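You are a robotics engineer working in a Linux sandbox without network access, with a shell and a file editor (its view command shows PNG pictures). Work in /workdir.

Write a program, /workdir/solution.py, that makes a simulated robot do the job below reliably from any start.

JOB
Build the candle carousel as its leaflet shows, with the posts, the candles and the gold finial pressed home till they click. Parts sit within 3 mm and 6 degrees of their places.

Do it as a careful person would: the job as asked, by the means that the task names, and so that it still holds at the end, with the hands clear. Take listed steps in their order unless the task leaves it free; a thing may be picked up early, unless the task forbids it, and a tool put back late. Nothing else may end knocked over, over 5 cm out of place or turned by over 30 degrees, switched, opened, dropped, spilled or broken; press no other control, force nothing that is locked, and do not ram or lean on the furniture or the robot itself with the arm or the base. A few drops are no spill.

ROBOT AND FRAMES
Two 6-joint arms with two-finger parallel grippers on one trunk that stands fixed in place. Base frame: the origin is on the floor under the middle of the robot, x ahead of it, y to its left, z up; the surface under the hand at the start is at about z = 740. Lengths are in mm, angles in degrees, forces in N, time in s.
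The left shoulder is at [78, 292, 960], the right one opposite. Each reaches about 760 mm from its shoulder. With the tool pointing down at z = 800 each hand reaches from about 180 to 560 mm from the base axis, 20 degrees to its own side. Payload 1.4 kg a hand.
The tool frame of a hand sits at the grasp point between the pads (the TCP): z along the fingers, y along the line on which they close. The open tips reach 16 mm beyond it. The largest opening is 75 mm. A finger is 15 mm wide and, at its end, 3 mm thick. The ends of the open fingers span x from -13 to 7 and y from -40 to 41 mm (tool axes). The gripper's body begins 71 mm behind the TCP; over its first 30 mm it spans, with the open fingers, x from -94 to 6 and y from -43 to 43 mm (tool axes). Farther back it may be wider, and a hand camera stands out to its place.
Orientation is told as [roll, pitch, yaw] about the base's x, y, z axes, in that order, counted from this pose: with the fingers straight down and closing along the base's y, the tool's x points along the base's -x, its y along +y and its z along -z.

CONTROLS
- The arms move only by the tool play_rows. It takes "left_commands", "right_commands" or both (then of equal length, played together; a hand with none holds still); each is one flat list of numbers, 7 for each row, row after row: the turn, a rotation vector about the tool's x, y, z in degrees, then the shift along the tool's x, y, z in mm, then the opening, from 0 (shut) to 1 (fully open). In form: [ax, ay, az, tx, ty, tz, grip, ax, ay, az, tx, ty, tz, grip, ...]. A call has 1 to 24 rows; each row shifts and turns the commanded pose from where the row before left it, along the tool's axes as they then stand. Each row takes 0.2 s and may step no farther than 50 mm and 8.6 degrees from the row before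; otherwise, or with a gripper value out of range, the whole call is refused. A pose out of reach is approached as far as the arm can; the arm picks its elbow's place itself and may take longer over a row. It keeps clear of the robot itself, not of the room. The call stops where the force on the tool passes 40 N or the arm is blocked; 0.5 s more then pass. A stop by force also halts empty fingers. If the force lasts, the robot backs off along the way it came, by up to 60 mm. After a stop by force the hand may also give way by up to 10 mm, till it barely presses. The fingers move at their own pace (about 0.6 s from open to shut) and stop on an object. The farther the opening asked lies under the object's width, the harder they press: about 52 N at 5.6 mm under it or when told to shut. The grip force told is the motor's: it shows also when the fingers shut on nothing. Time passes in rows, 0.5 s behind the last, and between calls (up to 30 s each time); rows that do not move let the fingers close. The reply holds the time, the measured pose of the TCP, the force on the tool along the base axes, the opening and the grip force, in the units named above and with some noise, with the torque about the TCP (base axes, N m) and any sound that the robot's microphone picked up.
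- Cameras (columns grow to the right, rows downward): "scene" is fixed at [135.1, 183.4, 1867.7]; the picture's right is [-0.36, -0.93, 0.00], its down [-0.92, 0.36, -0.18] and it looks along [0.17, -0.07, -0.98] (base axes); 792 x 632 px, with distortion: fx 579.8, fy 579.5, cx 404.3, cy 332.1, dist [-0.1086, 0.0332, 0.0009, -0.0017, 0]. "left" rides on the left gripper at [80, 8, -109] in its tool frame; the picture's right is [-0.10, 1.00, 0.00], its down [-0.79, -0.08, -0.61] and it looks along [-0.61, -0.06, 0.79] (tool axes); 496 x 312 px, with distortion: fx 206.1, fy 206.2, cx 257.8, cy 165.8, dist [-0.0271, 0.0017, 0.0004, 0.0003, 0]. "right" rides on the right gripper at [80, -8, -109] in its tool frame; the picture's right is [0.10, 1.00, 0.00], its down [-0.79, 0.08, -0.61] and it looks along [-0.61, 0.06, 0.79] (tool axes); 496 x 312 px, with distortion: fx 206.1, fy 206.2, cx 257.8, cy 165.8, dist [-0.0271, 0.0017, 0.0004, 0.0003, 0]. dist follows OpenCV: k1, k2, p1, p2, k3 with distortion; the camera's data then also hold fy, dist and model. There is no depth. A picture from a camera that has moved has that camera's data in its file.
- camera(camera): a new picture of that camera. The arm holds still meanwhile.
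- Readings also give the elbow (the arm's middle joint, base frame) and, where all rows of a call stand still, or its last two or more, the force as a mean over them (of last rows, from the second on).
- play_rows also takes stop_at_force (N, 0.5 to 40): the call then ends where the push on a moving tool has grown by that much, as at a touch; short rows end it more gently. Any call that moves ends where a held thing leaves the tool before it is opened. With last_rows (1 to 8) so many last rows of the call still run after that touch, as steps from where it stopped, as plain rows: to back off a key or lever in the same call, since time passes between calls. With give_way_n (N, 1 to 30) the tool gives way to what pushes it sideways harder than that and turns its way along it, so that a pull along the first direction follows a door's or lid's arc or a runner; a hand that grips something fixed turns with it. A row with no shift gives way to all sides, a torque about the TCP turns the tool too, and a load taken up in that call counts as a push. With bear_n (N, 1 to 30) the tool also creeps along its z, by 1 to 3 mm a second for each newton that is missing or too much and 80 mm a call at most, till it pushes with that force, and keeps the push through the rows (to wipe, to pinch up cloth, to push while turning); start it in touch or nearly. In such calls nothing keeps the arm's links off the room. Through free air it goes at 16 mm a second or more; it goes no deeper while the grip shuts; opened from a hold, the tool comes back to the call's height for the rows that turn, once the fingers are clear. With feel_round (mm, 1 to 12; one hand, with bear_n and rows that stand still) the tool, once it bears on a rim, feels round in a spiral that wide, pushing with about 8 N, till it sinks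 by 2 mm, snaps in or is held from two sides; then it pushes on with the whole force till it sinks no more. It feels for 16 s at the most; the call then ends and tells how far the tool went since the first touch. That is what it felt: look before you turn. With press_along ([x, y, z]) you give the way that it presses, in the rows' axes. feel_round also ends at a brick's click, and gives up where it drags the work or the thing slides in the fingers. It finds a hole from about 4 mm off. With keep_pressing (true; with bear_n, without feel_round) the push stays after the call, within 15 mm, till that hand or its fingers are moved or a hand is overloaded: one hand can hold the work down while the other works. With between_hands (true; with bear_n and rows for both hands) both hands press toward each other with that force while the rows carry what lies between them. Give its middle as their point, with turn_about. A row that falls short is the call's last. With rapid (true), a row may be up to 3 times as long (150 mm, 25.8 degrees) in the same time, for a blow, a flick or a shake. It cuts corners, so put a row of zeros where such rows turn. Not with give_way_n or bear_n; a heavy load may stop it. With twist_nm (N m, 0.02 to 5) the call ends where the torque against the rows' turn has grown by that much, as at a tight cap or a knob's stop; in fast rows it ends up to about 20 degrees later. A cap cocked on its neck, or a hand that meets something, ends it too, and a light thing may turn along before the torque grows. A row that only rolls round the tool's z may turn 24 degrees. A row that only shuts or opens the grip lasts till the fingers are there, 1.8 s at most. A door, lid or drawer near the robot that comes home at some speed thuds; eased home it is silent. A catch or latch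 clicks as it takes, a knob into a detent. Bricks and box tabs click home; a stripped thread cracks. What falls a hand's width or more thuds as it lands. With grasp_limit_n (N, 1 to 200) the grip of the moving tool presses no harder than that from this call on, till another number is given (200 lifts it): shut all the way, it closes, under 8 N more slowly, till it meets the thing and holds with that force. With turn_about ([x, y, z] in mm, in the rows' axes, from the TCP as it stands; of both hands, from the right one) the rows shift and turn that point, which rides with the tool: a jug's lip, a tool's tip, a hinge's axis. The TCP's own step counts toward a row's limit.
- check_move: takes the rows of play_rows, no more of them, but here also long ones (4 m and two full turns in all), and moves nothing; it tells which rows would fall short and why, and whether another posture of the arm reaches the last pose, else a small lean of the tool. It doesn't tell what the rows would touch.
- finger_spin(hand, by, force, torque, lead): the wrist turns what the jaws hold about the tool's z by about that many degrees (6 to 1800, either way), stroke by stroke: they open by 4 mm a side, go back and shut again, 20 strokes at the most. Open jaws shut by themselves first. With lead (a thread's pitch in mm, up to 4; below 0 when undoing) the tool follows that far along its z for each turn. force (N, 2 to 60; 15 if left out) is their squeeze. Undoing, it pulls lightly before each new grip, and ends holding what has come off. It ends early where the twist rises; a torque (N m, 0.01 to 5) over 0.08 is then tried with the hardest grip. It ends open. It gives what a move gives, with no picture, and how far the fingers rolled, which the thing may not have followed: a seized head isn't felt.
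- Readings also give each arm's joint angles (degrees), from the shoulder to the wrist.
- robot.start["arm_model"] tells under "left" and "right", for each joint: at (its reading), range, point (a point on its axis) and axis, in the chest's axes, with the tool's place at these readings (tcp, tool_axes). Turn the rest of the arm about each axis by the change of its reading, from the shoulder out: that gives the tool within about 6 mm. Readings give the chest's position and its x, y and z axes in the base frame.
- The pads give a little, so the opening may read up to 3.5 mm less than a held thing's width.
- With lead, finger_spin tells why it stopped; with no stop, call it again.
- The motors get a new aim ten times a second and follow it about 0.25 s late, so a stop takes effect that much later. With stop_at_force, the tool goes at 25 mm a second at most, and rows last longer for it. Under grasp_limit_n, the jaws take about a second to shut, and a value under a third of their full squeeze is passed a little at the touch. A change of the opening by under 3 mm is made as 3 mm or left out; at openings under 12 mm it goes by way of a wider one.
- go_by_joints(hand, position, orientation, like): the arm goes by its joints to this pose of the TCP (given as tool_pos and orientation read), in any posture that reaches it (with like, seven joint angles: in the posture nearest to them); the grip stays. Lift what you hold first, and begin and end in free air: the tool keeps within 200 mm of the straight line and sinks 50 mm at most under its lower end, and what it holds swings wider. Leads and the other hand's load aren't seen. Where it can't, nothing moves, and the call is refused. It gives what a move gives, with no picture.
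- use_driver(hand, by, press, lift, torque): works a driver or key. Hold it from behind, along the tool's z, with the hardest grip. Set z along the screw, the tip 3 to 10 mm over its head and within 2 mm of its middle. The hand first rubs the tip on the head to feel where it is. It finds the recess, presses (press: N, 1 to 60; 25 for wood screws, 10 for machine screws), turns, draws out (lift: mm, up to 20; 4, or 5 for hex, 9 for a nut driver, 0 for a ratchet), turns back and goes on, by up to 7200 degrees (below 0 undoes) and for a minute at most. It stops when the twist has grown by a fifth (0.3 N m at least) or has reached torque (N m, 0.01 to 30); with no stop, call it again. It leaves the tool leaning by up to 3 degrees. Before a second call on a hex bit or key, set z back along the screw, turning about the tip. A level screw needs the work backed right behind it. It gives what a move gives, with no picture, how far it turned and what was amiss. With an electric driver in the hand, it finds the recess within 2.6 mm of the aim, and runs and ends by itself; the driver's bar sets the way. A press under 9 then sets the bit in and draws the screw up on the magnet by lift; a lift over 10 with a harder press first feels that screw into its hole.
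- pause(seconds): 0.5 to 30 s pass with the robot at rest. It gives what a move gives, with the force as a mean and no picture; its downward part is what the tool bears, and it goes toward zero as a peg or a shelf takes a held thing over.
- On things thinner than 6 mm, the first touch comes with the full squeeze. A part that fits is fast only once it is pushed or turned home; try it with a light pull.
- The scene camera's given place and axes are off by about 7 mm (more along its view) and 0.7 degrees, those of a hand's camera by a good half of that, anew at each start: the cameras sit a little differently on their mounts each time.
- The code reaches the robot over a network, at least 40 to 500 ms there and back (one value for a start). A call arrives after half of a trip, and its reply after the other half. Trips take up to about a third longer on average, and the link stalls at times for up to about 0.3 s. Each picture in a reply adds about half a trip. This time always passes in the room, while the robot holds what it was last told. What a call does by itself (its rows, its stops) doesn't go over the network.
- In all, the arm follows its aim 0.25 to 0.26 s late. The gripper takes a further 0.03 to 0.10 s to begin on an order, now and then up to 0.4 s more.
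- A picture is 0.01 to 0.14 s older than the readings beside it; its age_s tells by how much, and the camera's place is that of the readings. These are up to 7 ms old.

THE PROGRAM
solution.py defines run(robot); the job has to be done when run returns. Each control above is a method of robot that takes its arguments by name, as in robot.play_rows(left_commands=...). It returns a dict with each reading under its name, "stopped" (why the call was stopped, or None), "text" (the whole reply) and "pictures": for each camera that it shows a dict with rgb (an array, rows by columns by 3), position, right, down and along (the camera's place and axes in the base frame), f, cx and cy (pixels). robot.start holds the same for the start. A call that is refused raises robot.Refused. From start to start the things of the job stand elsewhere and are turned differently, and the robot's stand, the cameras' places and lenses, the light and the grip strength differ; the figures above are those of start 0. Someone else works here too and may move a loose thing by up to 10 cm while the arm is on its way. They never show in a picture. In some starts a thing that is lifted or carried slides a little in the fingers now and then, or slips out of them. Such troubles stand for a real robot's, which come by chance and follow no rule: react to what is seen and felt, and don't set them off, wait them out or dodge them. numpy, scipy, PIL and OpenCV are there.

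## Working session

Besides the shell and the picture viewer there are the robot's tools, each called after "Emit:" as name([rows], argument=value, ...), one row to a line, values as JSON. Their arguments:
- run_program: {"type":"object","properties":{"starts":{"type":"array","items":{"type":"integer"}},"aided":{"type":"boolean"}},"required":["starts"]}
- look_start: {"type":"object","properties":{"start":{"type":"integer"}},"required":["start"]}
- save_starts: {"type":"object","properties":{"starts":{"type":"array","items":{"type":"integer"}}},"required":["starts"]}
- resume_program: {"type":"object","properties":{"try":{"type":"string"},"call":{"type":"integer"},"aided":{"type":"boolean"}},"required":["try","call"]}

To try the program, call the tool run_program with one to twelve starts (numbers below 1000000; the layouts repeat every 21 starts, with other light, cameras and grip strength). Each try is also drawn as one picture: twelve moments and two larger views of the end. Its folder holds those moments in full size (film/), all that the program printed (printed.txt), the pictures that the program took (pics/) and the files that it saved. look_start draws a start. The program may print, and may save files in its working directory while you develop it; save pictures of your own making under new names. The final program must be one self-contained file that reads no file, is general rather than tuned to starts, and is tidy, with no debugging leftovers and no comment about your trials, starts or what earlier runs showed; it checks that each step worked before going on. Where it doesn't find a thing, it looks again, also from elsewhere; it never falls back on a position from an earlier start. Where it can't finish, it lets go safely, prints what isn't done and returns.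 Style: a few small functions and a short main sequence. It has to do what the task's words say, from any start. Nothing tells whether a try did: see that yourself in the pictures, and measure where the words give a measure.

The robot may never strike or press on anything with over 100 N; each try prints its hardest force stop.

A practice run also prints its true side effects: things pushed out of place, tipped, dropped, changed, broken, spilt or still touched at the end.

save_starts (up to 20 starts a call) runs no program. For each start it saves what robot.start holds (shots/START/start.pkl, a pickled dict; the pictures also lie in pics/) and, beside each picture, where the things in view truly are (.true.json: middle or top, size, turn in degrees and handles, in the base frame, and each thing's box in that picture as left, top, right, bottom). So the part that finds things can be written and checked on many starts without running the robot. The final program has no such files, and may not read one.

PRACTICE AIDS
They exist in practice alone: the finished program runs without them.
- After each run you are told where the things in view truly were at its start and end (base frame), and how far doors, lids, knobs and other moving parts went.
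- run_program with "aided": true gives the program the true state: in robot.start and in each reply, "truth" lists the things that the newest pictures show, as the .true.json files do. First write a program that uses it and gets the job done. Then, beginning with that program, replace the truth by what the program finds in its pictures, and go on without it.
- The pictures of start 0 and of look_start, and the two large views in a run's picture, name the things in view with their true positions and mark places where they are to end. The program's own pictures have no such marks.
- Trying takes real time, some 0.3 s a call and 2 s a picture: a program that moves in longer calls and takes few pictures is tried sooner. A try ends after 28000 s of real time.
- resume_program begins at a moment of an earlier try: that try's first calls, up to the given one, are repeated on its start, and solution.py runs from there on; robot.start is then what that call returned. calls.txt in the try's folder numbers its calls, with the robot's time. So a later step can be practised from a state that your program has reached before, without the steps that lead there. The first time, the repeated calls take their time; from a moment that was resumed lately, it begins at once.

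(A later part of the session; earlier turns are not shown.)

```bash
cd /workdir && cat src/a_geom.py src/c_parts.py src/f_kin.py src/h_arm.py
```

```text
from collections import namedtuple
from functools import cached_property, lru_cache
from itertools import product

import cv2
import numpy as np
from scipy.ndimage import gaussian_filter, gaussian_filter1d, maximum_filter
from scipy.spatial import ConvexHull, cKDTree

TABLE = 740.0
UP = np.array([0.0, 0.0, 1.0])
DEG = np.pi / 180


# ---------------------------------------------------------------- poses

def turn(vector):
    return cv2.Rodrigues(np.array(vector, float))[0]


def turn_of(R):
    return cv2.Rodrigues(np.ascontiguousarray(R))[0].ravel() if np.trace(R) < 2.99 else \
        np.array([R[2, 1] - R[1, 2], R[0, 2] - R[2, 0], R[1, 0] - R[0, 1]]) / 2


def rx(a):
    return turn([a, 0, 0])


def ry(a):
    return turn([0, a, 0])


def rz(a):
    return turn([0, 0, a])


def pose(p, R=np.eye(3)):
    T = np.eye(4)
    T[:3, :3], T[:3, 3] = R, p
    return T


def inv(T):
    return pose(-T[:3, :3].T @ T[:3, 3], T[:3, :3].T)


def carry(T, points):
    return np.asarray(points) @ T[:3, :3].T + T[:3, 3]


def nudged(T, v):
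    """T shifted by v[:3] and turned about its origin by v[3:], both along the parent's axes."""
    return pose(T[:3, 3] + v[:3], turn(v[3:]) @ T[:3, :3])


def gap(A, B):
    """The nudge that takes pose A to pose B."""
    return np.r_[B[:3, 3] - A[:3, 3], turn_of(B[:3, :3] @ A[:3, :3].T)]


def lifted(T, height):
    return pose(T[:3, 3] + height * UP, T[:3, :3])


def unit(v):
    return v / (np.linalg.norm(v, axis=-1, keepdims=True) + 1e-12)


def swing(a, b):
    """The smallest rotation that takes direction a to direction b."""
    axis = np.cross(a, b)
    return turn(unit(axis) * np.arctan2(np.linalg.norm(axis), a @ b))


def box(xs, ys, zs):
    return [(x, y, z) for x in xs for y in ys for z in zs]


def around(count, radius):
    return [(radius * np.cos(a), radius * np.sin(a)) for a in np.arange(count) * 2 * np.pi / count]


def blade(angle):
    corners = [(r, side * half, face) for r, half in ((11, 3.6), (68, 12.6)) for side in (-1, 1) for face in (-1, 1)]
    return (corners @ rx(24 * DEG).T + 8.2 * UP) @ rz(angle).T, PINE


SOCKETS = [(78, 0), (-78, 0)]
CUPS = [(58, 62), (58, -62), (-58, 62), (-58, -62)]
PEGS = around(3, 33.2)
SLOTS = [(x, y) for x in (-60, 0, 60) for y in (-30, 30)]

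SHAPES = {
    "base": Shape(
        [(0, 0, [(104.2, 0, WALNUT), (105.9, 3, WALNUT), (106.1, 8, WALNUT), (103.3, 14, WALNUT), (100.4, 18, WALNUT),
                 (11.9, 18, PLAIN), (11.9, 22.6, BRASS), (2.5, 22.6, PLAIN), (2.5, 52, PLAIN), (0, 57, PLAIN)])]
        + [(x, y, [(14, 18, PINE), (14, 31, PINE), (9.05, 31, PLAIN), (9.05, 18, PLAIN)]) for x, y in SOCKETS]
        + [(x, y, [(10.75, 18, PLAIN), (10.75, 28.5, BRASS), (7.2, 28.5, PLAIN), (7.2, 18, PLAIN)]) for x, y in CUPS]),
    "turntable": Shape(
        [(0, 0, [(0, 0, PLAIN), (53.3, 0, RED), (53.3, 6, PINE), (8.8, 6, PINE), (8.8, 72.6, PINE), (5.9, 72.6, PINE),
                 (5.9, 145, PINE), (3.2, 145, BRASS), (3.2, 177, BRASS), (2.2, 178.3, BRASS), (0, 178.3, PLAIN)])]
        + [(x, y, [(2.6, 6, PINE), (2.6, 15.2, PLAIN), (0, 16.5, PLAIN)]) for x, y in PEGS]),
    "toadstool": Shape([(0, 0, [(0, 0, PLAIN), (9.45, 0, PALE), (9.45, 26.2, RED), (15.5, 26.2, RED), (15.5, 35.5, RED),
                                (11.5, 42.9, RED), (3.6, 46, RED), (0, 46, PLAIN)])]),
    "tree": Shape([(0, 0, [(0, 0, PLAIN), (9.45, 0, WALNUT), (9.45, 12.9, GREEN), (15.5, 12.9, GREEN), (15.5, 23.5, GREEN),
                           (9.1, 30.3, GREEN), (13, 30.3, GREEN), (13, 39.8, GREEN), (6.2, 46.6, GREEN),
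                           (9.1, 46.6, GREEN), (1.1, 62, GREEN), (0, 62, PLAIN)])]),
    "post": Shape([(0, 0, [(0, 0, PLAIN), (9, 0, PINE), (9, 28.9, PINE), (6.4, 34.4, PINE), (9.1, 40.5, PINE),
                           (6.5, 46.7, PINE), (9, 53, PINE), (9, 109.9, GREEN), (9, 115.8, PINE), (9, 130, PINE),
                           (4, 130, PINE), (4, 145, PINE), (3, 146, PINE), (0, 146, PLAIN)])]),
    "candle": Shape([(0, 0, [(0, 0, RED), (6.95, 0, RED), (6.95, 59.4, RED), (1.9, 66, PLAIN), (0, 66, PLAIN)])]),
    "bridge": Shape([(x, 0, [(r, 13.6, HOLE), (0, 13.6, PLAIN)]) for x, r in ((-78, 4.8), (0, 7), (78, 4.8))],
                    [(box((-96, 96), (-14, 14), (0, 13.5)), GREEN)]),
    "fan": Shape([(0, 0, [(0, 0, RED), (14.4, 0, RED), (14.4, 24, RED), (3.6, 24, PLAIN), (3.6, 5, PLAIN)])],
                 [blade(k * np.pi / 4) for k in range(8)]),
    "finial": Shape([(0, 0, [(0, 10, PLAIN), (3.7, 10, PLAIN), (3.7, 0, BRASS), (9.2, 0, BRASS), (9.2, 12, BRASS),
                             (10.2, 13, BRASS), (10.8, 15.7, BRASS), (10.6, 20.6, BRASS), (7.1, 24.4, BRASS),
                             (2.5, 28.7, BRASS), (1, 34.2, BRASS), (0, 34.2, PLAIN)])]),
    "block": Shape(hulls=[(box((-85, 85), (-51.8, 51.8), (0, 22.8)), PINE)]),
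}


@lru_cache(200)
def hand_shape(side, opening):
    """The gripper, in the tool's frame."""
    sign = 1 if side == "left" else -1
    tip = [(5.5, 0, 15), (5.5, 3, 15), (-4, 0, 14), (-4, 2, 14)]
    knee = [(5.5, 0, -14), (5.5, 6.8, -14), (-25, 0, -14), (-25, 2, -14)]
    shin = [(5.5, 0, -50), (5.5, 22.3, -50), (-51, 0, -50), (-51, 8, -50)]
    root = [(5.5, 0, -63), (5.5, 24, -54), (5.5, 25, -63), (-60, 0, -63), (-60, 10, -63)]
    hulls = [(np.array(corners) * [1, way, 1] + [0, way * opening / 2, 0], paint) for way in (-1, 1)
             for corners, paint in ((tip + knee, BLACK), (knee + shin, BLACK), (shin + root, PLAIN),
                                    (box((-94, 5.5), (0, 25), (-71, -63)), PLAIN))]
    hulls.append((box((-94, 5.5), (sign * (opening / 2 - 35), sign * opening / 2), (-76, -64)), PLAIN))
    hulls.append((box((-94, 6), (-43, 43), (-101, -74)), PLAIN))
    hulls.append((box((-75, -13), (-31, 31), (-190, -101)), PLAIN))
    return Shape(hulls=hulls)


# ---------------------------------------------------------------- the arms' geometry

SIDES = ("left", "right")
SHOULDERS = {"left": np.array([60.0, 300, 960]), "right": np.array([60.0, -300, 960])}
WRIST_TO_TCP = np.array([44, 0, 166.3])
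DOWNWARD = np.diag([-1.0, 1, -1])
JOINT_RANGE = np.array([[-148, -88, -88, -178, -88, -118], [148, 118, 85, -2, 88, 118]]) * DEG
BACKLASH = np.array([0.16, 0.02, 0, 0, 0.06, 0.03]) * DEG
FRICTION = np.array([0.22, 0.8, 0.45, 0.38, 0.38, 0.45]) * DEG
STIFFNESS = np.array([80, 80, 80, 12, 10, 10]) * 1000.0


def forward(q):
    """The tool's pose from the shoulder at these joint angles."""
    plane, pitch = rz(q[0]), ry(q[1] + q[2] + q[3])
    wrist = plane @ ([20, 0, 0] + ry(q[1])[:, 2] * 264 + ry(q[1] + q[2]) @ [245, 0, 60] - pitch[:, 2] * 74)
    R = plane @ pitch @ rx(q[4]) @ rz(q[5]) @ DOWNWARD
    return pose(wrist + R @ WRIST_TO_TCP, R)


def inverse(T):
    """Joint angles for a pose from the shoulder, and how many mm the arm could still stretch there."""
    wrist = T[:3, 3] - T[:3, :3] @ WRIST_TO_TCP
    bearing = np.arctan2(wrist[1], wrist[0])
    M = rz(-bearing) @ T[:3, :3] @ DOWNWARD
    pitch = np.arctan2(M[0, 2], M[2, 2])
    x, z = np.hypot(*wrist[:2]) - 20 + 74 * np.sin(pitch), wrist[2] + 74 * np.cos(pitch)
    span, forearm = np.hypot(x, z), np.hypot(245, 60)
    upper = np.arctan2(x, z) - np.arccos(np.clip((264 ** 2 + span ** 2 - forearm ** 2) / (528 * span), -1, 1))
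    elbow = np.arctan2(60, 245) - np.arctan2(z - 264 * np.cos(upper), x - 264 * np.sin(upper)) - upper
    return np.array([bearing, upper, elbow, pitch - upper - elbow, -np.arcsin(np.clip(M[1, 2], -1, 1)),
                     np.arctan2(M[1, 0], M[1, 1])]), 264 + forearm - span


def deflection(q, force, point):
    """How far the joints' aim must lead for the tool to exert a force at a point of its frame."""
    places = [carry(forward(q + step), point) for step in np.eye(6) * 1e-4]
    return (places - carry(forward(q), point)) @ force * 1e4 / STIFFNESS


def leverage(q):
    """How far ahead of each joint the weight beyond it hangs, in metres."""
    elbow = 0.264 * np.sin(q[1])
    forearm = 0.245 * np.cos(q[1] + q[2]) + 0.06 * np.sin(q[1] + q[2])
    hand = -0.18 * np.sin(q[1] + q[2] + q[3]) * np.cos(q[4])
    return np.array([0, 3.4 * elbow + 2.2 * forearm + 1.4 * hand, 2.2 * forearm + 1.4 * hand, 1.4 * hand, 0, 0])


def facing(yaw, tilt):
    """The tool's axes with the fingers leaning forward from straight down by tilt, toward yaw."""
    return rz(yaw) @ ry(-tilt) @ DOWNWARD


def sweep(side, a, b, step, turn_step):
    """A function that gives the poses on a way round the shoulder from a to b, and how many steps that takes."""
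    bearings = [np.arctan2(*(T[:3, 3] - SHOULDERS[side])[1::-1]) for T in (a, b)]
    start, end = (inv(pose(SHOULDERS[side], rz(bearing))) @ T for bearing, T in zip(bearings, (a, b)))
    change, swept = gap(start, end), bearings[1] - bearings[0]
    length = np.hypot(np.linalg.norm(change[:3]), swept * max(start[0, 3], end[0, 3]))
    count = int(max(length / step, np.linalg.norm(change[3:] + swept * UP) / turn_step)) + 1
    return lambda share: pose(SHOULDERS[side], rz(bearings[0] + share * swept)) @ nudged(start, change * share), count


def tool_reading(reply, side):
    roll, pitch, yaw = np.array(reply[side + "_orientation"]) * DEG
    return pose(reply[side + "_tool_pos"] - SHOULDERS[side], rz(yaw) @ ry(pitch) @ rx(roll) @ DOWNWARD)


# ---------------------------------------------------------------- moving an arm

class Arm:
    """Moves one arm to true poses, making up for the friction, backlash and softness of its joints."""

    def __init__(self, robot, world, side):
        self.robot, self.world, self.side = robot, world, side
        self.motors = inverse(tool_reading(robot.start, side))[0]
        self.slack, self.way = np.zeros(6), np.zeros(6)
        self.lag = np.c_[FRICTION, np.zeros((6, 2))]
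        self.doubt = np.array([np.diag([0.2 * f, 0.1 * DEG, 0.25 * DEG]) ** 2 for f in FRICTION])
        self.opening = self.width = 75.0
        self.reply, self.aim, self.clicked = robot.start, None, False
        self.take_stand()

    def pose(self):
        return self.world.pose(self.side)

    def take_stand(self):
        """Makes the pose that the arm is in its aim."""
        reading = tool_reading(self.reply, self.side)
        self.note(self.robot.go_by_joints(hand=self.side, position=list(self.reply[self.side + "_tool_pos"]),
                                          orientation=list(self.reply[self.side + "_orientation"])))
        self.aim, self.way = reading, np.zeros(6)

    def track(self, motors):
        self.slack = np.clip(self.slack - (motors - self.motors), -BACKLASH, BACKLASH)
        self.motors = motors

    def read(self, tool):
        self.track(inverse(tool)[0])
        self.world.arm_moved(self.side, self.motors + self.slack)

    def note(self, reply):
        self.reply, self.width = reply, reply[self.side + "_opening"]
        self.clicked |= any(sound in line for line in reply["text"].splitlines() if line.startswith("heard")
                            for sound in ("snap", "click"))
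        self.read(tool_reading(reply, self.side))
        self.world.hands[self.side] = hand_shape(self.side, round(self.width * 4) / 4)

    def play(self, aims, **options):
        """Sends the tool's aim through these poses, a row for each."""
        rows = []
        for aim in aims:
            start, change = self.aim, gap(self.aim, aim)
            count = int(max(np.linalg.norm(change[:3]) / 49, np.linalg.norm(change[3:]) / (8.4 * DEG))) + 1
            for share in np.arange(1, count + 1) / count:
                step, self.aim = inv(self.aim) @ nudged(start, change * share), nudged(start, change * share)
                rows += [*(turn_of(step[:3, :3]) / DEG), *step[:3, 3], self.opening / 75]
        for first in range(0, len(rows), 7 * 24):
            commands = [float(v) for v in rows[first:first + 7 * 24]]
            self.note(self.robot.play_rows(**{self.side + "_commands": commands}, **options))
            astray = self.reply["stopped"] or "out of reach" in self.reply["text"]
            if astray:
                break
        reply = self.reply
        if astray or "bear_n" in options:
            self.take_stand()
        return reply

    def grip(self, opening, **options):
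        self.opening = opening
        return self.play([self.aim], **options)

    def lag_rates(self, q):
        """What the joints' lag behind their aim depends on: way of motion, a constant, and the weight they bear."""
        return np.c_[self.way, np.ones(6), leverage(q)]

    def follow(self, path, forces=None, point=np.zeros(3), rest=1):
        """Moves the joints through a path of angles, exerting these forces at a point of the tool's frame."""
        links, slack, aims = self.motors + self.slack, self.slack, []
        self.way = np.zeros(6)
        for number, q in enumerate(path):
            moving = np.abs(q - links) > 0.1 * DEG
            self.way, links = np.where(moving, np.sign(q - links), self.way), np.where(moving, q, links)
            aim = q + np.where(self.way, self.way * BACKLASH, -slack) + (self.lag * self.lag_rates(q)).sum(1)
            if forces is not None:
                aim += deflection(q, forces[number], point)
            aims.append(forward(np.clip(aim, JOINT_RANGE[0] + DEG, JOINT_RANGE[1] - DEG)))
            self.track(links - np.where(self.way, -self.way * BACKLASH, slack))
        return self.play(aims + aims[-1:] * rest)

    def learn_lag(self):
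        """Learns from how far the joints stayed behind their aim after a free move."""
        rates = self.lag_rates(self.motors)
        surprise = inverse(self.aim)[0] - self.motors - (self.lag * rates).sum(1)
        for joint in np.flatnonzero((self.way != 0) & (np.abs(surprise) < 1.2 * DEG)):
            self.doubt[joint] += np.eye(3) * (0.015 * DEG) ** 2
            shared = self.doubt[joint] @ rates[joint]
            gain = shared / (rates[joint] @ shared + (0.2 * DEG) ** 2)
            self.lag[joint] += gain * surprise[joint]
            self.doubt[joint] -= np.outer(gain, shared)

    def line(self, goals, step=30.0):
        """Joint angles on the way through the goal poses, slowing down toward the last."""
        path, here, q = [], self.pose(), self.motors
        for number, goal in enumerate(goals, 1):
            end = self.world.solve(self.side, goal)[0]
            if number < len(goals) and np.abs(end - q).max() < 0.1 * DEG:
                continue
            at, count = sweep(self.side, here, goal, step, 6.5 * DEG)
            count = max(count, int(np.abs(end - q).max() / (7 * DEG)) + 1)
            shares = np.arange(1, count + 1) / count
            if number == len(goals) and np.linalg.norm(gap(here, goal)[:3]) / count > 8:
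                shares = np.r_[shares[:-1], 1 - np.array([0.4, 0.1, 0]) / count]
            path += [self.world.solve(self.side, at(share))[0] for share in shares]
            here, q = goal, end
        return path

    def move(self, *goals, step=30.0):
        """A move through free air."""
        reply = self.follow(self.line(goals, step))
        self.learn_lag()
        return reply

    def picture(self):
        """A picture from the hand's camera, taken at rest."""
        for _ in range(3):
            picture = Picture(self.robot.camera(camera=self.side)["pictures"][self.side], self.world.tints[self.side])
            before = forward(self.motors)
            self.read(pose(-SHOULDERS[self.side]) @ picture.stated @ inv(self.world.stated_mount[self.side]))
            if np.linalg.norm(gap(before, forward(self.motors)) * doubts(1, 200 / DEG, 200 / DEG)) < 1.2:
                break
        return picture
```

```bash
cd /workdir && cat src/g_world.py src/i_room.py src/j_plan.py
```

```text
# ---------------------------------------------------------------- what is known of the world

def doubts(shift, tilt=0.0, spin=0.0):
    """Standard deviations of a nudge: shift in mm (one or three), tilt and spin in degrees."""
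    return np.r_[np.ones(3) * shift, np.array([tilt, tilt, spin]) * DEG]


def kind(name):
    return name.split()[0]


class World:
    """A Kalman filter over the poses of parts and cameras and the errors of the arms.

    Every frame has a parent, an anchor pose in it and a nudge to that pose, which is part of the state."""

    def __init__(self, start):
        self.state, self.covariance = np.zeros(0), np.zeros((0, 0))
        self.rows, self.parent, self.anchor = {}, {}, {}
        self.joints, self.hands, self.stated_mount = {}, {}, {}
        self.tints = {camera: [] for camera in start["pictures"]}
        for camera, data in start["pictures"].items():
            Picture(data, self.tints[camera])
        self.put("scene camera", None, stated_pose(start["pictures"]["scene"]), doubts(8, 0.7, 0.7))
        for side in SIDES:
            model = start["arm_model"][side]
            tool = pose(model["tcp"] + 960 * UP, turn(turn_of(np.array(model["tool_axes"]).T @ DOWNWARD)) @ DOWNWARD)
            self.stated_mount[side] = inv(tool) @ stated_pose(start["pictures"][side])
            self.put(side + " shoulder", None, pose(SHOULDERS[side] - 8 * UP, ry(-0.8 * DEG)), doubts([18, 12, 6], 0.5))
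            self.reset(side + " offsets", np.array([1, 1, 1, 4, 3.5, 3.5]) * DEG)
            self.reset(side + " sag", np.array([0, 0.5, 0.5, 0.8, 0, 0]) * DEG)
            self.reset(side + " play", PLAY)
            self.put(side, side + " shoulder", np.eye(4), doubts(1.5, 0.2, 0.2))
            self.put(side + " camera", side, self.stated_mount[side], doubts(3.5, 0.4, 0.4))
            self.joints[side] = inverse(tool_reading(start, side))[0]
            self.hands[side] = hand_shape(side, start[side + "_opening"])

    def reset(self, name, deviations):
        if name not in self.rows:
            self.rows[name] = np.arange(6) + len(self.state)
            self.state, self.covariance = np.pad(self.state, (0, 6)), np.pad(self.covariance, (0, 6))
        rows = self.rows[name]
        self.state[rows] = self.covariance[rows] = self.covariance[:, rows] = 0
        self.covariance[rows, rows] = deviations ** 2

    def loosen(self, name, deviations, pivot=np.zeros(3)):
        """Doubts a pose more; the thing is taken to turn about the pivot, given from its own origin."""
        spread = np.diag(deviations)
        spread[:3, 3:] = np.cross(pivot, spread[3:, 3:]).T
        self.covariance[np.ix_(self.rows[name], self.rows[name])] += spread @ spread.T

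    def put(self, name, parent, local, deviations):
        self.parent[name], self.anchor[name] = parent, local
        self.reset(name, deviations)

    def arm_moved(self, side, joints):
        """Takes new joint angles; the farther the arm went, the less is known of the play in its joints."""
        kept = np.exp(-np.abs(joints - self.joints[side]).max() / (6 * DEG))
        rows = self.rows[side + " play"]
        self.state[rows] *= kept
        self.covariance[rows] *= kept
        self.covariance[:, rows] *= kept
        self.loosen(side + " play", PLAY * np.sqrt(1 - kept ** 2))
        self.joints[side] = joints

    def bend(self, side, q, state):
        part = [state[self.rows[side + name]] for name in (" offsets", " play", " sag")]
        return part[0] + part[1] + part[2] * leverage(q)

    def pose(self, name, state=None):
        if name is None:
            return np.eye(4)
        state = self.state if state is None else state
        local = nudged(self.anchor[name], state[self.rows[name]])
        if name in SIDES:
            local = forward(self.joints[name] + self.bend(name, self.joints[name], state)) @ local
        return self.pose(self.parent[name], state) @ local

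    def relative(self, frame, name, state=None):
        return inv(self.pose(frame, state)) @ self.pose(name, state)

    def solve(self, side, T):
        """Joint readings at which the tool truly has pose T, and the arm's stretch to spare."""
        flange = inv(self.pose(side + " shoulder")) @ T @ inv(nudged(self.anchor[side], self.state[self.rows[side]]))
        q, spare = inverse(flange)
        return q - self.bend(side, q, self.state), spare

    def chain(self, name):
        if name is None:
            return []
        errors = [name + part for part in (" offsets", " play", " sag")] if name in SIDES else []
        return [name] + errors + self.chain(self.parent[name])

    def sensitivity(self, frame, name, state, about):
        """The nudge from the pose `about` to the pose of name in frame, and its derivative by the state."""
        now = gap(about, self.relative(frame, name, state))
        slope = np.zeros((6, len(state)))
        for block in set(self.chain(frame)) ^ set(self.chain(name)):
            for row in self.rows[block]:
                if self.covariance[row, row] > 0:
                    moved = state.copy()
                    moved[row] += 1e-4
                    slope[:, row] = (gap(about, self.relative(frame, name, moved)) - now) * 1e4
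        return now, slope

    def spread(self, frame, name):
        slope = self.sensitivity(frame, name, self.state, self.relative(frame, name))[1]
        return slope @ self.covariance @ slope.T

    def learn(self, frame, name, measured, information, pull):
        """Takes in a measurement of the pose of name in frame."""
        state = self.state
        for _ in range(3):
            off, slope = self.sensitivity(frame, name, state, measured)
            shared = self.covariance @ slope.T
            gain = shared @ np.linalg.inv(np.eye(6) + information @ slope @ shared)
            before, state = state, self.state + gain @ (pull - information @ (off + slope @ (self.state - state)))
            if np.abs(slope[3:] @ (state - before)).max() < 0.3 * DEG:
                break
        self.state = state
        self.covariance -= gain @ information @ shared.T
        self.covariance = (self.covariance + self.covariance.T) / 2

    def things(self):
        return [name for name in self.parent if kind(name) in SHAPES]

    def shape(self, name):
        return self.hands[name] if name in SIDES else SHAPES[kind(name)]

    def children(self, parent):
        return [name for name in self.things() if self.parent[name] == parent]

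    def occupied(self, parent, place):
        return any(np.linalg.norm(self.anchor[name][:3, 3] - place) < 8 for name in self.children(parent))

    def forget(self, name):
        for child in self.children(name):
            self.forget(child)
        del self.parent[name]

    def bodies(self, camera, but):
        """The shapes of the hands and of all things but one, with their poses in a camera."""
        eye = inv(self.pose(camera))
        return [(self.shape(name), eye @ self.pose(name)) for name in self.things() + list(SIDES) if name != but]

    def fit(self, picture, camera, name):
        """Fits a thing's outline to a picture, near where it is believed to be."""
        return fit_outline(picture, self.shape(name), self.relative(camera, name), self.spread(camera, name),
                           self.bodies(camera, name), self.pose(camera)[2, :3])

    def allow_slip(self, name):
        """Doubts a thing's pose by as much as it may have slid since it was last seen."""
        if self.parent.get(name) in SIDES and name not in SIDES:
            self.loosen(name, np.r_[4, 0.3, 4, np.array([1, 6, 1]) * DEG], -self.anchor[name][:3, 3])
        elif self.parent[name] is None:
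            self.loosen(name, doubts([3, 3, 0], 0, 3))
        elif name == "turntable":
            self.loosen(name, doubts(0.1, 0.8, 3))

    def observe(self, picture, camera, name):
        """Learns from a thing in a picture. Gives the share of its outline that was found, None if out of view."""
        firm, spread = self.covariance.copy(), self.spread(camera, name)
        self.allow_slip(name)
        fit = self.fit(picture, camera, name)
        if fit and fit[3] >= FOUND:
            off = gap(fit[0], self.relative(camera, name))
            if evidence(off, self.spread(camera, name), *fit[1:3]) < evidence(off, spread, *fit[1:3]) + 2:
                self.covariance = firm
            self.learn(camera, name, *fit[:3])
        else:
            self.covariance = firm
        return fit and fit[3]


def evidence(off, spread, information, pull):
    """How well a measurement agrees with a belief that lies off from it by so much, as a logarithm."""
    blend, slope = np.eye(6) + spread @ information, pull - information @ off
    return (pull + slope) @ off / 2 + (slope @ np.linalg.solve(blend, spread @ slope) - np.linalg.slogdet(blend)[1]) / 2


FOUND = 0.45
PLAY = np.array([0.08, 0.06, 0.07, 0.08, 0.06, 0.1]) * DEG


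# ---------------------------------------------------------------- keeping clear

PLATFORM = np.mgrid[90:151:15, -425:426:10, 853:894:20].reshape(3, -1).T
LEAFLET_FOOT, LEAFLET_LEAN = 615.0, 0.5


def links(q, T, side):
    """The arm's links and the camera as capsules (end, end, radius), for joint angles q and tool pose T."""
    wrist = carry(T, -WRIST_TO_TCP)
    pitch, forearm = rz(q[0]) @ ry(q[1] + q[2] + q[3]), rz(q[0]) @ ry(q[1] + q[2])
    knuckle = wrist + 74 * pitch[:, 2]
    camera = carry(T, [87, 8 if side == "left" else -8, -119])
    return [(wrist, wrist + 55 * pitch[:, 0], 44), (wrist, knuckle, 44), (knuckle, knuckle - forearm @ [245, 0, 30], 48),
            (camera, camera, 25), (camera, carry(T, [-20, 0, -135]), 8)]


def distance_to(capsule, points):
    a, b, radius = capsule
    share = np.clip((points - a) @ (b - a) / ((b - a) @ (b - a) + 1e-9), 0, 1)
    return np.linalg.norm(points - a - share[:, None] * (b - a), axis=1) - radius


class Room:
    """The things round an arm, as points on their surfaces."""

    def __init__(self, world, side, reach=0.0, floor=TABLE, changed=None):
        """reach: the leaflet stands beyond this x. changed: other poses for some things."""
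        self.world, self.side, self.floor = world, side, floor
        self.wall = max(LEAFLET_FOOT, reach)
        poses = {name: world.pose(name) for name in world.things() if side not in world.chain(name)} | (changed or {})
        self.points = np.vstack([carry(T, world.shape(name).skin) for name, T in poses.items()]
                                + [PLATFORM + world.pose(side + " shoulder")[:3, 3] - SHOULDERS[side]])
        self.tree = cKDTree(self.points)

    def free(self, points):
        """How far points are from the table and from the leaning leaflet."""
        return np.minimum(points[:, 2] - self.floor,
                          (self.wall + LEAFLET_LEAN * (points[:, 2] - TABLE) - points[:, 0]) / np.hypot(1, LEAFLET_LEAN))

    def reserve(self, T):
        """Joint angles for tool pose T, and what the arm has to spare there in mm or degrees."""
        q, spare = self.world.solve(self.side, T)
        return q, min(spare, (q - JOINT_RANGE[0]).min() / DEG, (JOINT_RANGE[1] - q).min() / DEG)

    def clearance(self, T, hand, load=(), tips=0.0):
        """The least gap, up to 30 mm, between the room and the arm with its load; negative if T is out of reach.

        The fingertips count as farther from the table by tips."""
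        q, reserve = self.reserve(T)
        if reserve < 3:
            return reserve - 100
        corners, capsules = carry(T, hand.extent), links(q, T, self.side)
        gaps = [30, self.free(corners + np.outer(hand.extent[:, 2] > -20, tips * UP)).min()]
        if len(load):
            gaps += [self.free(carry(T, load)).min(), self.tree.query(carry(T, load), distance_upper_bound=30)[0].min()]
        for a, b, radius in capsules:
            near = self.points[self.tree.query_ball_point((a + b) / 2, np.linalg.norm(b - a) / 2 + radius + 30)]
            gaps += [self.free(np.array([a, b])).min() - radius, distance_to((a, b, radius), near).min(initial=30)]
        near = carry(inv(T), self.points[self.tree.query_ball_point(carry(T, hand.middle), hand.radius + 30)])
        near = near[(abs(near - hand.middle) < hand.extent.max(0) - hand.middle + 30).all(1)]
        return min(gaps + [(near @ planes[:, :3].T + planes[:, 3]).max(1).min(initial=30) for planes, _ in hand.hulls])

    def route(self, a, b, hand, load=()):
        """Poses that lead from a to b round whatever stands between, or None.

        Near a and b the way may be as narrow as it is there."""
        ends = [(T[:3, 3], self.clearance(T, hand, load)) for T in (a, b)]

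        def passable(start, end, margin):
            at, count = sweep(self.side, start, end, 12, 5 * DEG)
            for share in sorted(np.arange(1, count + 1) / count, key=lambda share: share * 7.3 % 1):
                T = at(share)
                needed = min(margin, *(narrow - 3 + 0.15 * max(0, np.linalg.norm(T[:3, 3] - place) - 60)
                                       for place, narrow in ends))
                if self.clearance(T, hand, load) < needed:
                    return False
            return True

        def way_up(T, height, margin):
            for back in (0, 50, 100):
                out = T @ pose([0, 0, -back])
                over = lifted(out, max(0, height - out[2, 3]))
                if passable(T, out, margin) and passable(out, over, margin):
                    return [out, over]
            return None

        for margin in (20, 11, 4):
            if passable(a, b, margin):
                return [b]
            for height in np.arange(min(a[2, 3], b[2, 3]) + 30, 1130, 35):
                out, home = way_up(a, height, margin), way_up(b, height, margin)
                if out and home and passable(out[1], home[1], margin):
                    return out + home[::-1] + [b]
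        return None


# ---------------------------------------------------------------- choosing grips

# Where a part is gripped: height on its axis, how near the fingertips, its width there; how far it slides into
# its seat; whether it clicks; and the leans of the hand against its axis, best first.
Part = namedtuple("Part", "height tips width travel clicks leans")
PARTS = {
    "base": Part(43, 4, 5, 0, False, (30, 20, 40, 10, 50)),
    "turntable": Part(122, 2, 11.8, 35, False, (20, 30, 10, 40, 50, 60, 75)),
    "toadstool": Part(31, 8, 31, 11, False, (46, 42, 50, 30, 15, 0, 60, 75)),
    "tree": Part(35.5, 8, 26, 11, False, (46, 42, 50, 30, 15, 0, 60, 75)),
    "post": Part(95, 2, 18, 13, True, (30, 20, 40, 10, 50, 0, 60, 75)),
    "candle": Part(46, 4, 13.9, 11, True, (25, 35, 15, 45, 5, 52, -10, 60, 75)),
    "bridge": Part(10, 10, 28, 53, False, (25, 35, 15, 0, 42, -15)),
    "fan": Part(20.5, 10, 28.8, 34, False, (25, 35, 15, 44, 0)),
    "finial": Part(17.5, 9, 21.6, 10, True, (56, 62, 70, 84, 100, 115, 45, 30, 15, -84, -68, -52)),
}
Grip = namedtuple("Grip", "score side lean pick place")
GAPE = 20


def hold(name, lean):
    """The tool's pose on a part."""
    part, R = PARTS[kind(name)], facing(0, lean * DEG)
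    return pose(part.height * UP - R @ [0.35 * part.tips - 4, 0, part.tips], R)


def tool_poses(name, P, lean):
    """The tool's poses on a part at pose P, round the part's axis."""
    if kind(name) == "bridge":
        spins = (0, np.pi)
    elif P[2, 2] < 0.7:
        spins = np.arctan2(P[2, 1], P[2, 0]) + np.array([0, np.pi])
    else:
        spins = np.arange(-170, 171, 10) * DEG - np.arctan2(P[1, 0], P[0, 0])
    return [P @ pose([0, 0, 0], rz(spin)) @ hold(name, lean) for spin in spins]


def comfort(room, T, rise):
    """How well the joints suit tool pose T and a rise from it; below zero if they do not."""
    q, reserve = room.reserve(T)
    if reserve > 4:
        reserve = min(reserve, room.reserve(lifted(T, rise + 12))[1])
    return 20 + min(reserve, 20) - 4 * (q[4] ** 2 + 0.5 * q[5] ** 2) if reserve > 4 else -1


def elbow_room(room, T, hand, rise):
    """A score up to 34 for the space round the hand at T and above it; below zero if there is none."""
    narrow = room.clearance(T, hand, tips=20)
    if narrow > 2:
        narrow = min(narrow, room.clearance(lifted(T, rise), hand, tips=20))
    return 3 * min(narrow, 8) + 0.5 * min(narrow, 20) if narrow > 2 else -100


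def best_pose(room, name, poses, rise):
    """The best of some tool poses on a part, with its score; (-1, None) if none will do."""
    hand, best = hand_shape(room.side, PARTS[kind(name)].width + GAPE), (-1, None)
    for score, T in sorted(((comfort(room, T, rise), T) for T in poses), key=lambda option: -option[0]):
        if score > 0 and score + 34 > best[0]:
            best = max(best, (score + elbow_room(room, T, hand, rise), T), key=lambda option: option[0])
    return best


def holds(world, name, P, rise, among=None, changed=None):
    """The ways to hold a part at pose P, as ((side, lean), (score, tool pose))."""
    for side in SIDES:
        room = Room(world, side, P[0, 3] + 35, changed=(changed or {}) | {name: P})
        for lean in PARTS[kind(name)].leans:
            if among is None or (side, lean) in among:
                score, T = best_pose(room, name, tool_poses(name, P, lean), rise)
                if score > 0:
                    yield (side, lean), (score, T)


def best_grip(name, picks, places):
    """The best grip that serves both to pick a part up and to place it, or None."""
    leans = PARTS[kind(name)].leans
    grips = [Grip(min(a, b) + 0.3 * (a + b) - 1.5 * leans.index(lean), side, lean, pick, place)
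             for (side, lean), (a, pick) in picks.items() if (side, lean) in places for b, place in [places[side, lean]]]
    return max(grips, key=lambda grip: grip.score, default=None)


def rise_from(name):
    return PARTS[kind(name)].travel + 10


def choose_grip(world, name, goal):
    places = dict(holds(world, name, goal, rise_from(name)))
    return best_grip(name, dict(holds(world, name, world.pose(name), 25, places)), places)


def free_spots(world, name, radius):
    """Places on the table with so much room round them, the handiest first."""
    others = cKDTree(np.vstack([carry(world.pose(other), world.shape(other).skin)[:, :2]
                                for other in world.things() if name not in world.chain(other)]))
    spots = np.mgrid[300:561:20, -300:461:20].reshape(2, -1).T
    spots, chosen = spots[others.query(spots)[0] > radius], []
    for spot in sorted(spots, key=lambda spot: np.hypot(2 * (spot[0] - 400), spot[1] - world.pose("base")[1, 3])):
        if all(np.linalg.norm(spot - other) > 70 for other in chosen):
            chosen.append(spot)
    return chosen


def choose_relay(world, name, goal):
    """A grip and a pose on the table that lead to a better grip for the goal, or None."""
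    picks, places = dict(holds(world, name, world.pose(name), 25)), dict(holds(world, name, goal, rise_from(name)))
    patch, best = PATCHES[kind(name)], (0, None)
    for spot in free_spots(world, name, min(SHAPES[kind(name)].radius, 60) + 40)[:8] if picks and places else ():
        for tilt in patch.tilts:
            for yaw in range(0, 360 if tilt else patch.period or 1, 45):
                P = resting(name, tilt, yaw * DEG, spot)
                there = dict(holds(world, name, P, 25, picks | places))
                first, second = best_grip(name, picks, there), best_grip(name, there, places)
                if first and second and min(first.score, second.score) > best[0]:
                    best = min(first.score, second.score), (first, P)
        if best[0] > GOOD_GRIP:
            break
    return best[1]


def buildable(world, P):
    """Whether the hands can bring the parts to their seats on a base at pose P."""
    changed = {"base": P}
    for names, parent, seats in STEPS:
        for name, seat in zip(names, sorted(seats, key=lambda seat: -carry(changed[parent], seat)[0])):
            goal = changed[parent] @ pose(seat)
            if parent == "base" and all(score < 52 for _, (score, _) in holds(world, name, goal, rise_from(name), None, changed)):
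                return False
            changed[name] = goal
    return True


def choose_base_pose(world):
    """The nearest pose of the base at which the carousel can be built, or None."""
    P = world.pose("base")
    others = cKDTree(np.vstack([carry(world.pose(name), world.shape(name).skin)[:, :2]
                                for name in world.things() if "base" not in world.chain(name)]))
    moves = [np.array([x, y, 0, 0, 0, angle * DEG]) for x in range(0, -141, -20) for y in range(-80, 81, 20)
             for angle in (0, -22, 22, -45, 45)]
    for move in sorted(moves, key=lambda move: np.hypot(np.linalg.norm(move[:2]) / 45, move[5] / (28 * DEG)))[1:]:
        if others.query(P[:2, 3] + np.outer([0.5, 1], move[:2]))[0].min() > 120 \
                and buildable(world, nudged(P, move)) and buildable(world, nudged(P, 0.7 * move)):
            return nudged(P, move)
    return None


GOOD_GRIP = 85
STEPS = [
    (["turntable"], "base", [(0, 0, 22.6)]),
    (["toadstool 1", "toadstool 2", "tree"], "turntable", [(x, y, 6) for x, y in PEGS]),
    (["post 1", "post 2"], "base", [(x, y, 18) for x, y in SOCKETS]),
    (["candle 1", "candle 2", "candle 3", "candle 4"], "base", [(x, y, 20) for x, y in CUPS]),
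    (["bridge"], "base", [(0, 0, 148)]),
    (["fan"], "turntable", [(0, 0, 145)]),
    (["finial"], "turntable", [(0, 0, 169)]),
]
```

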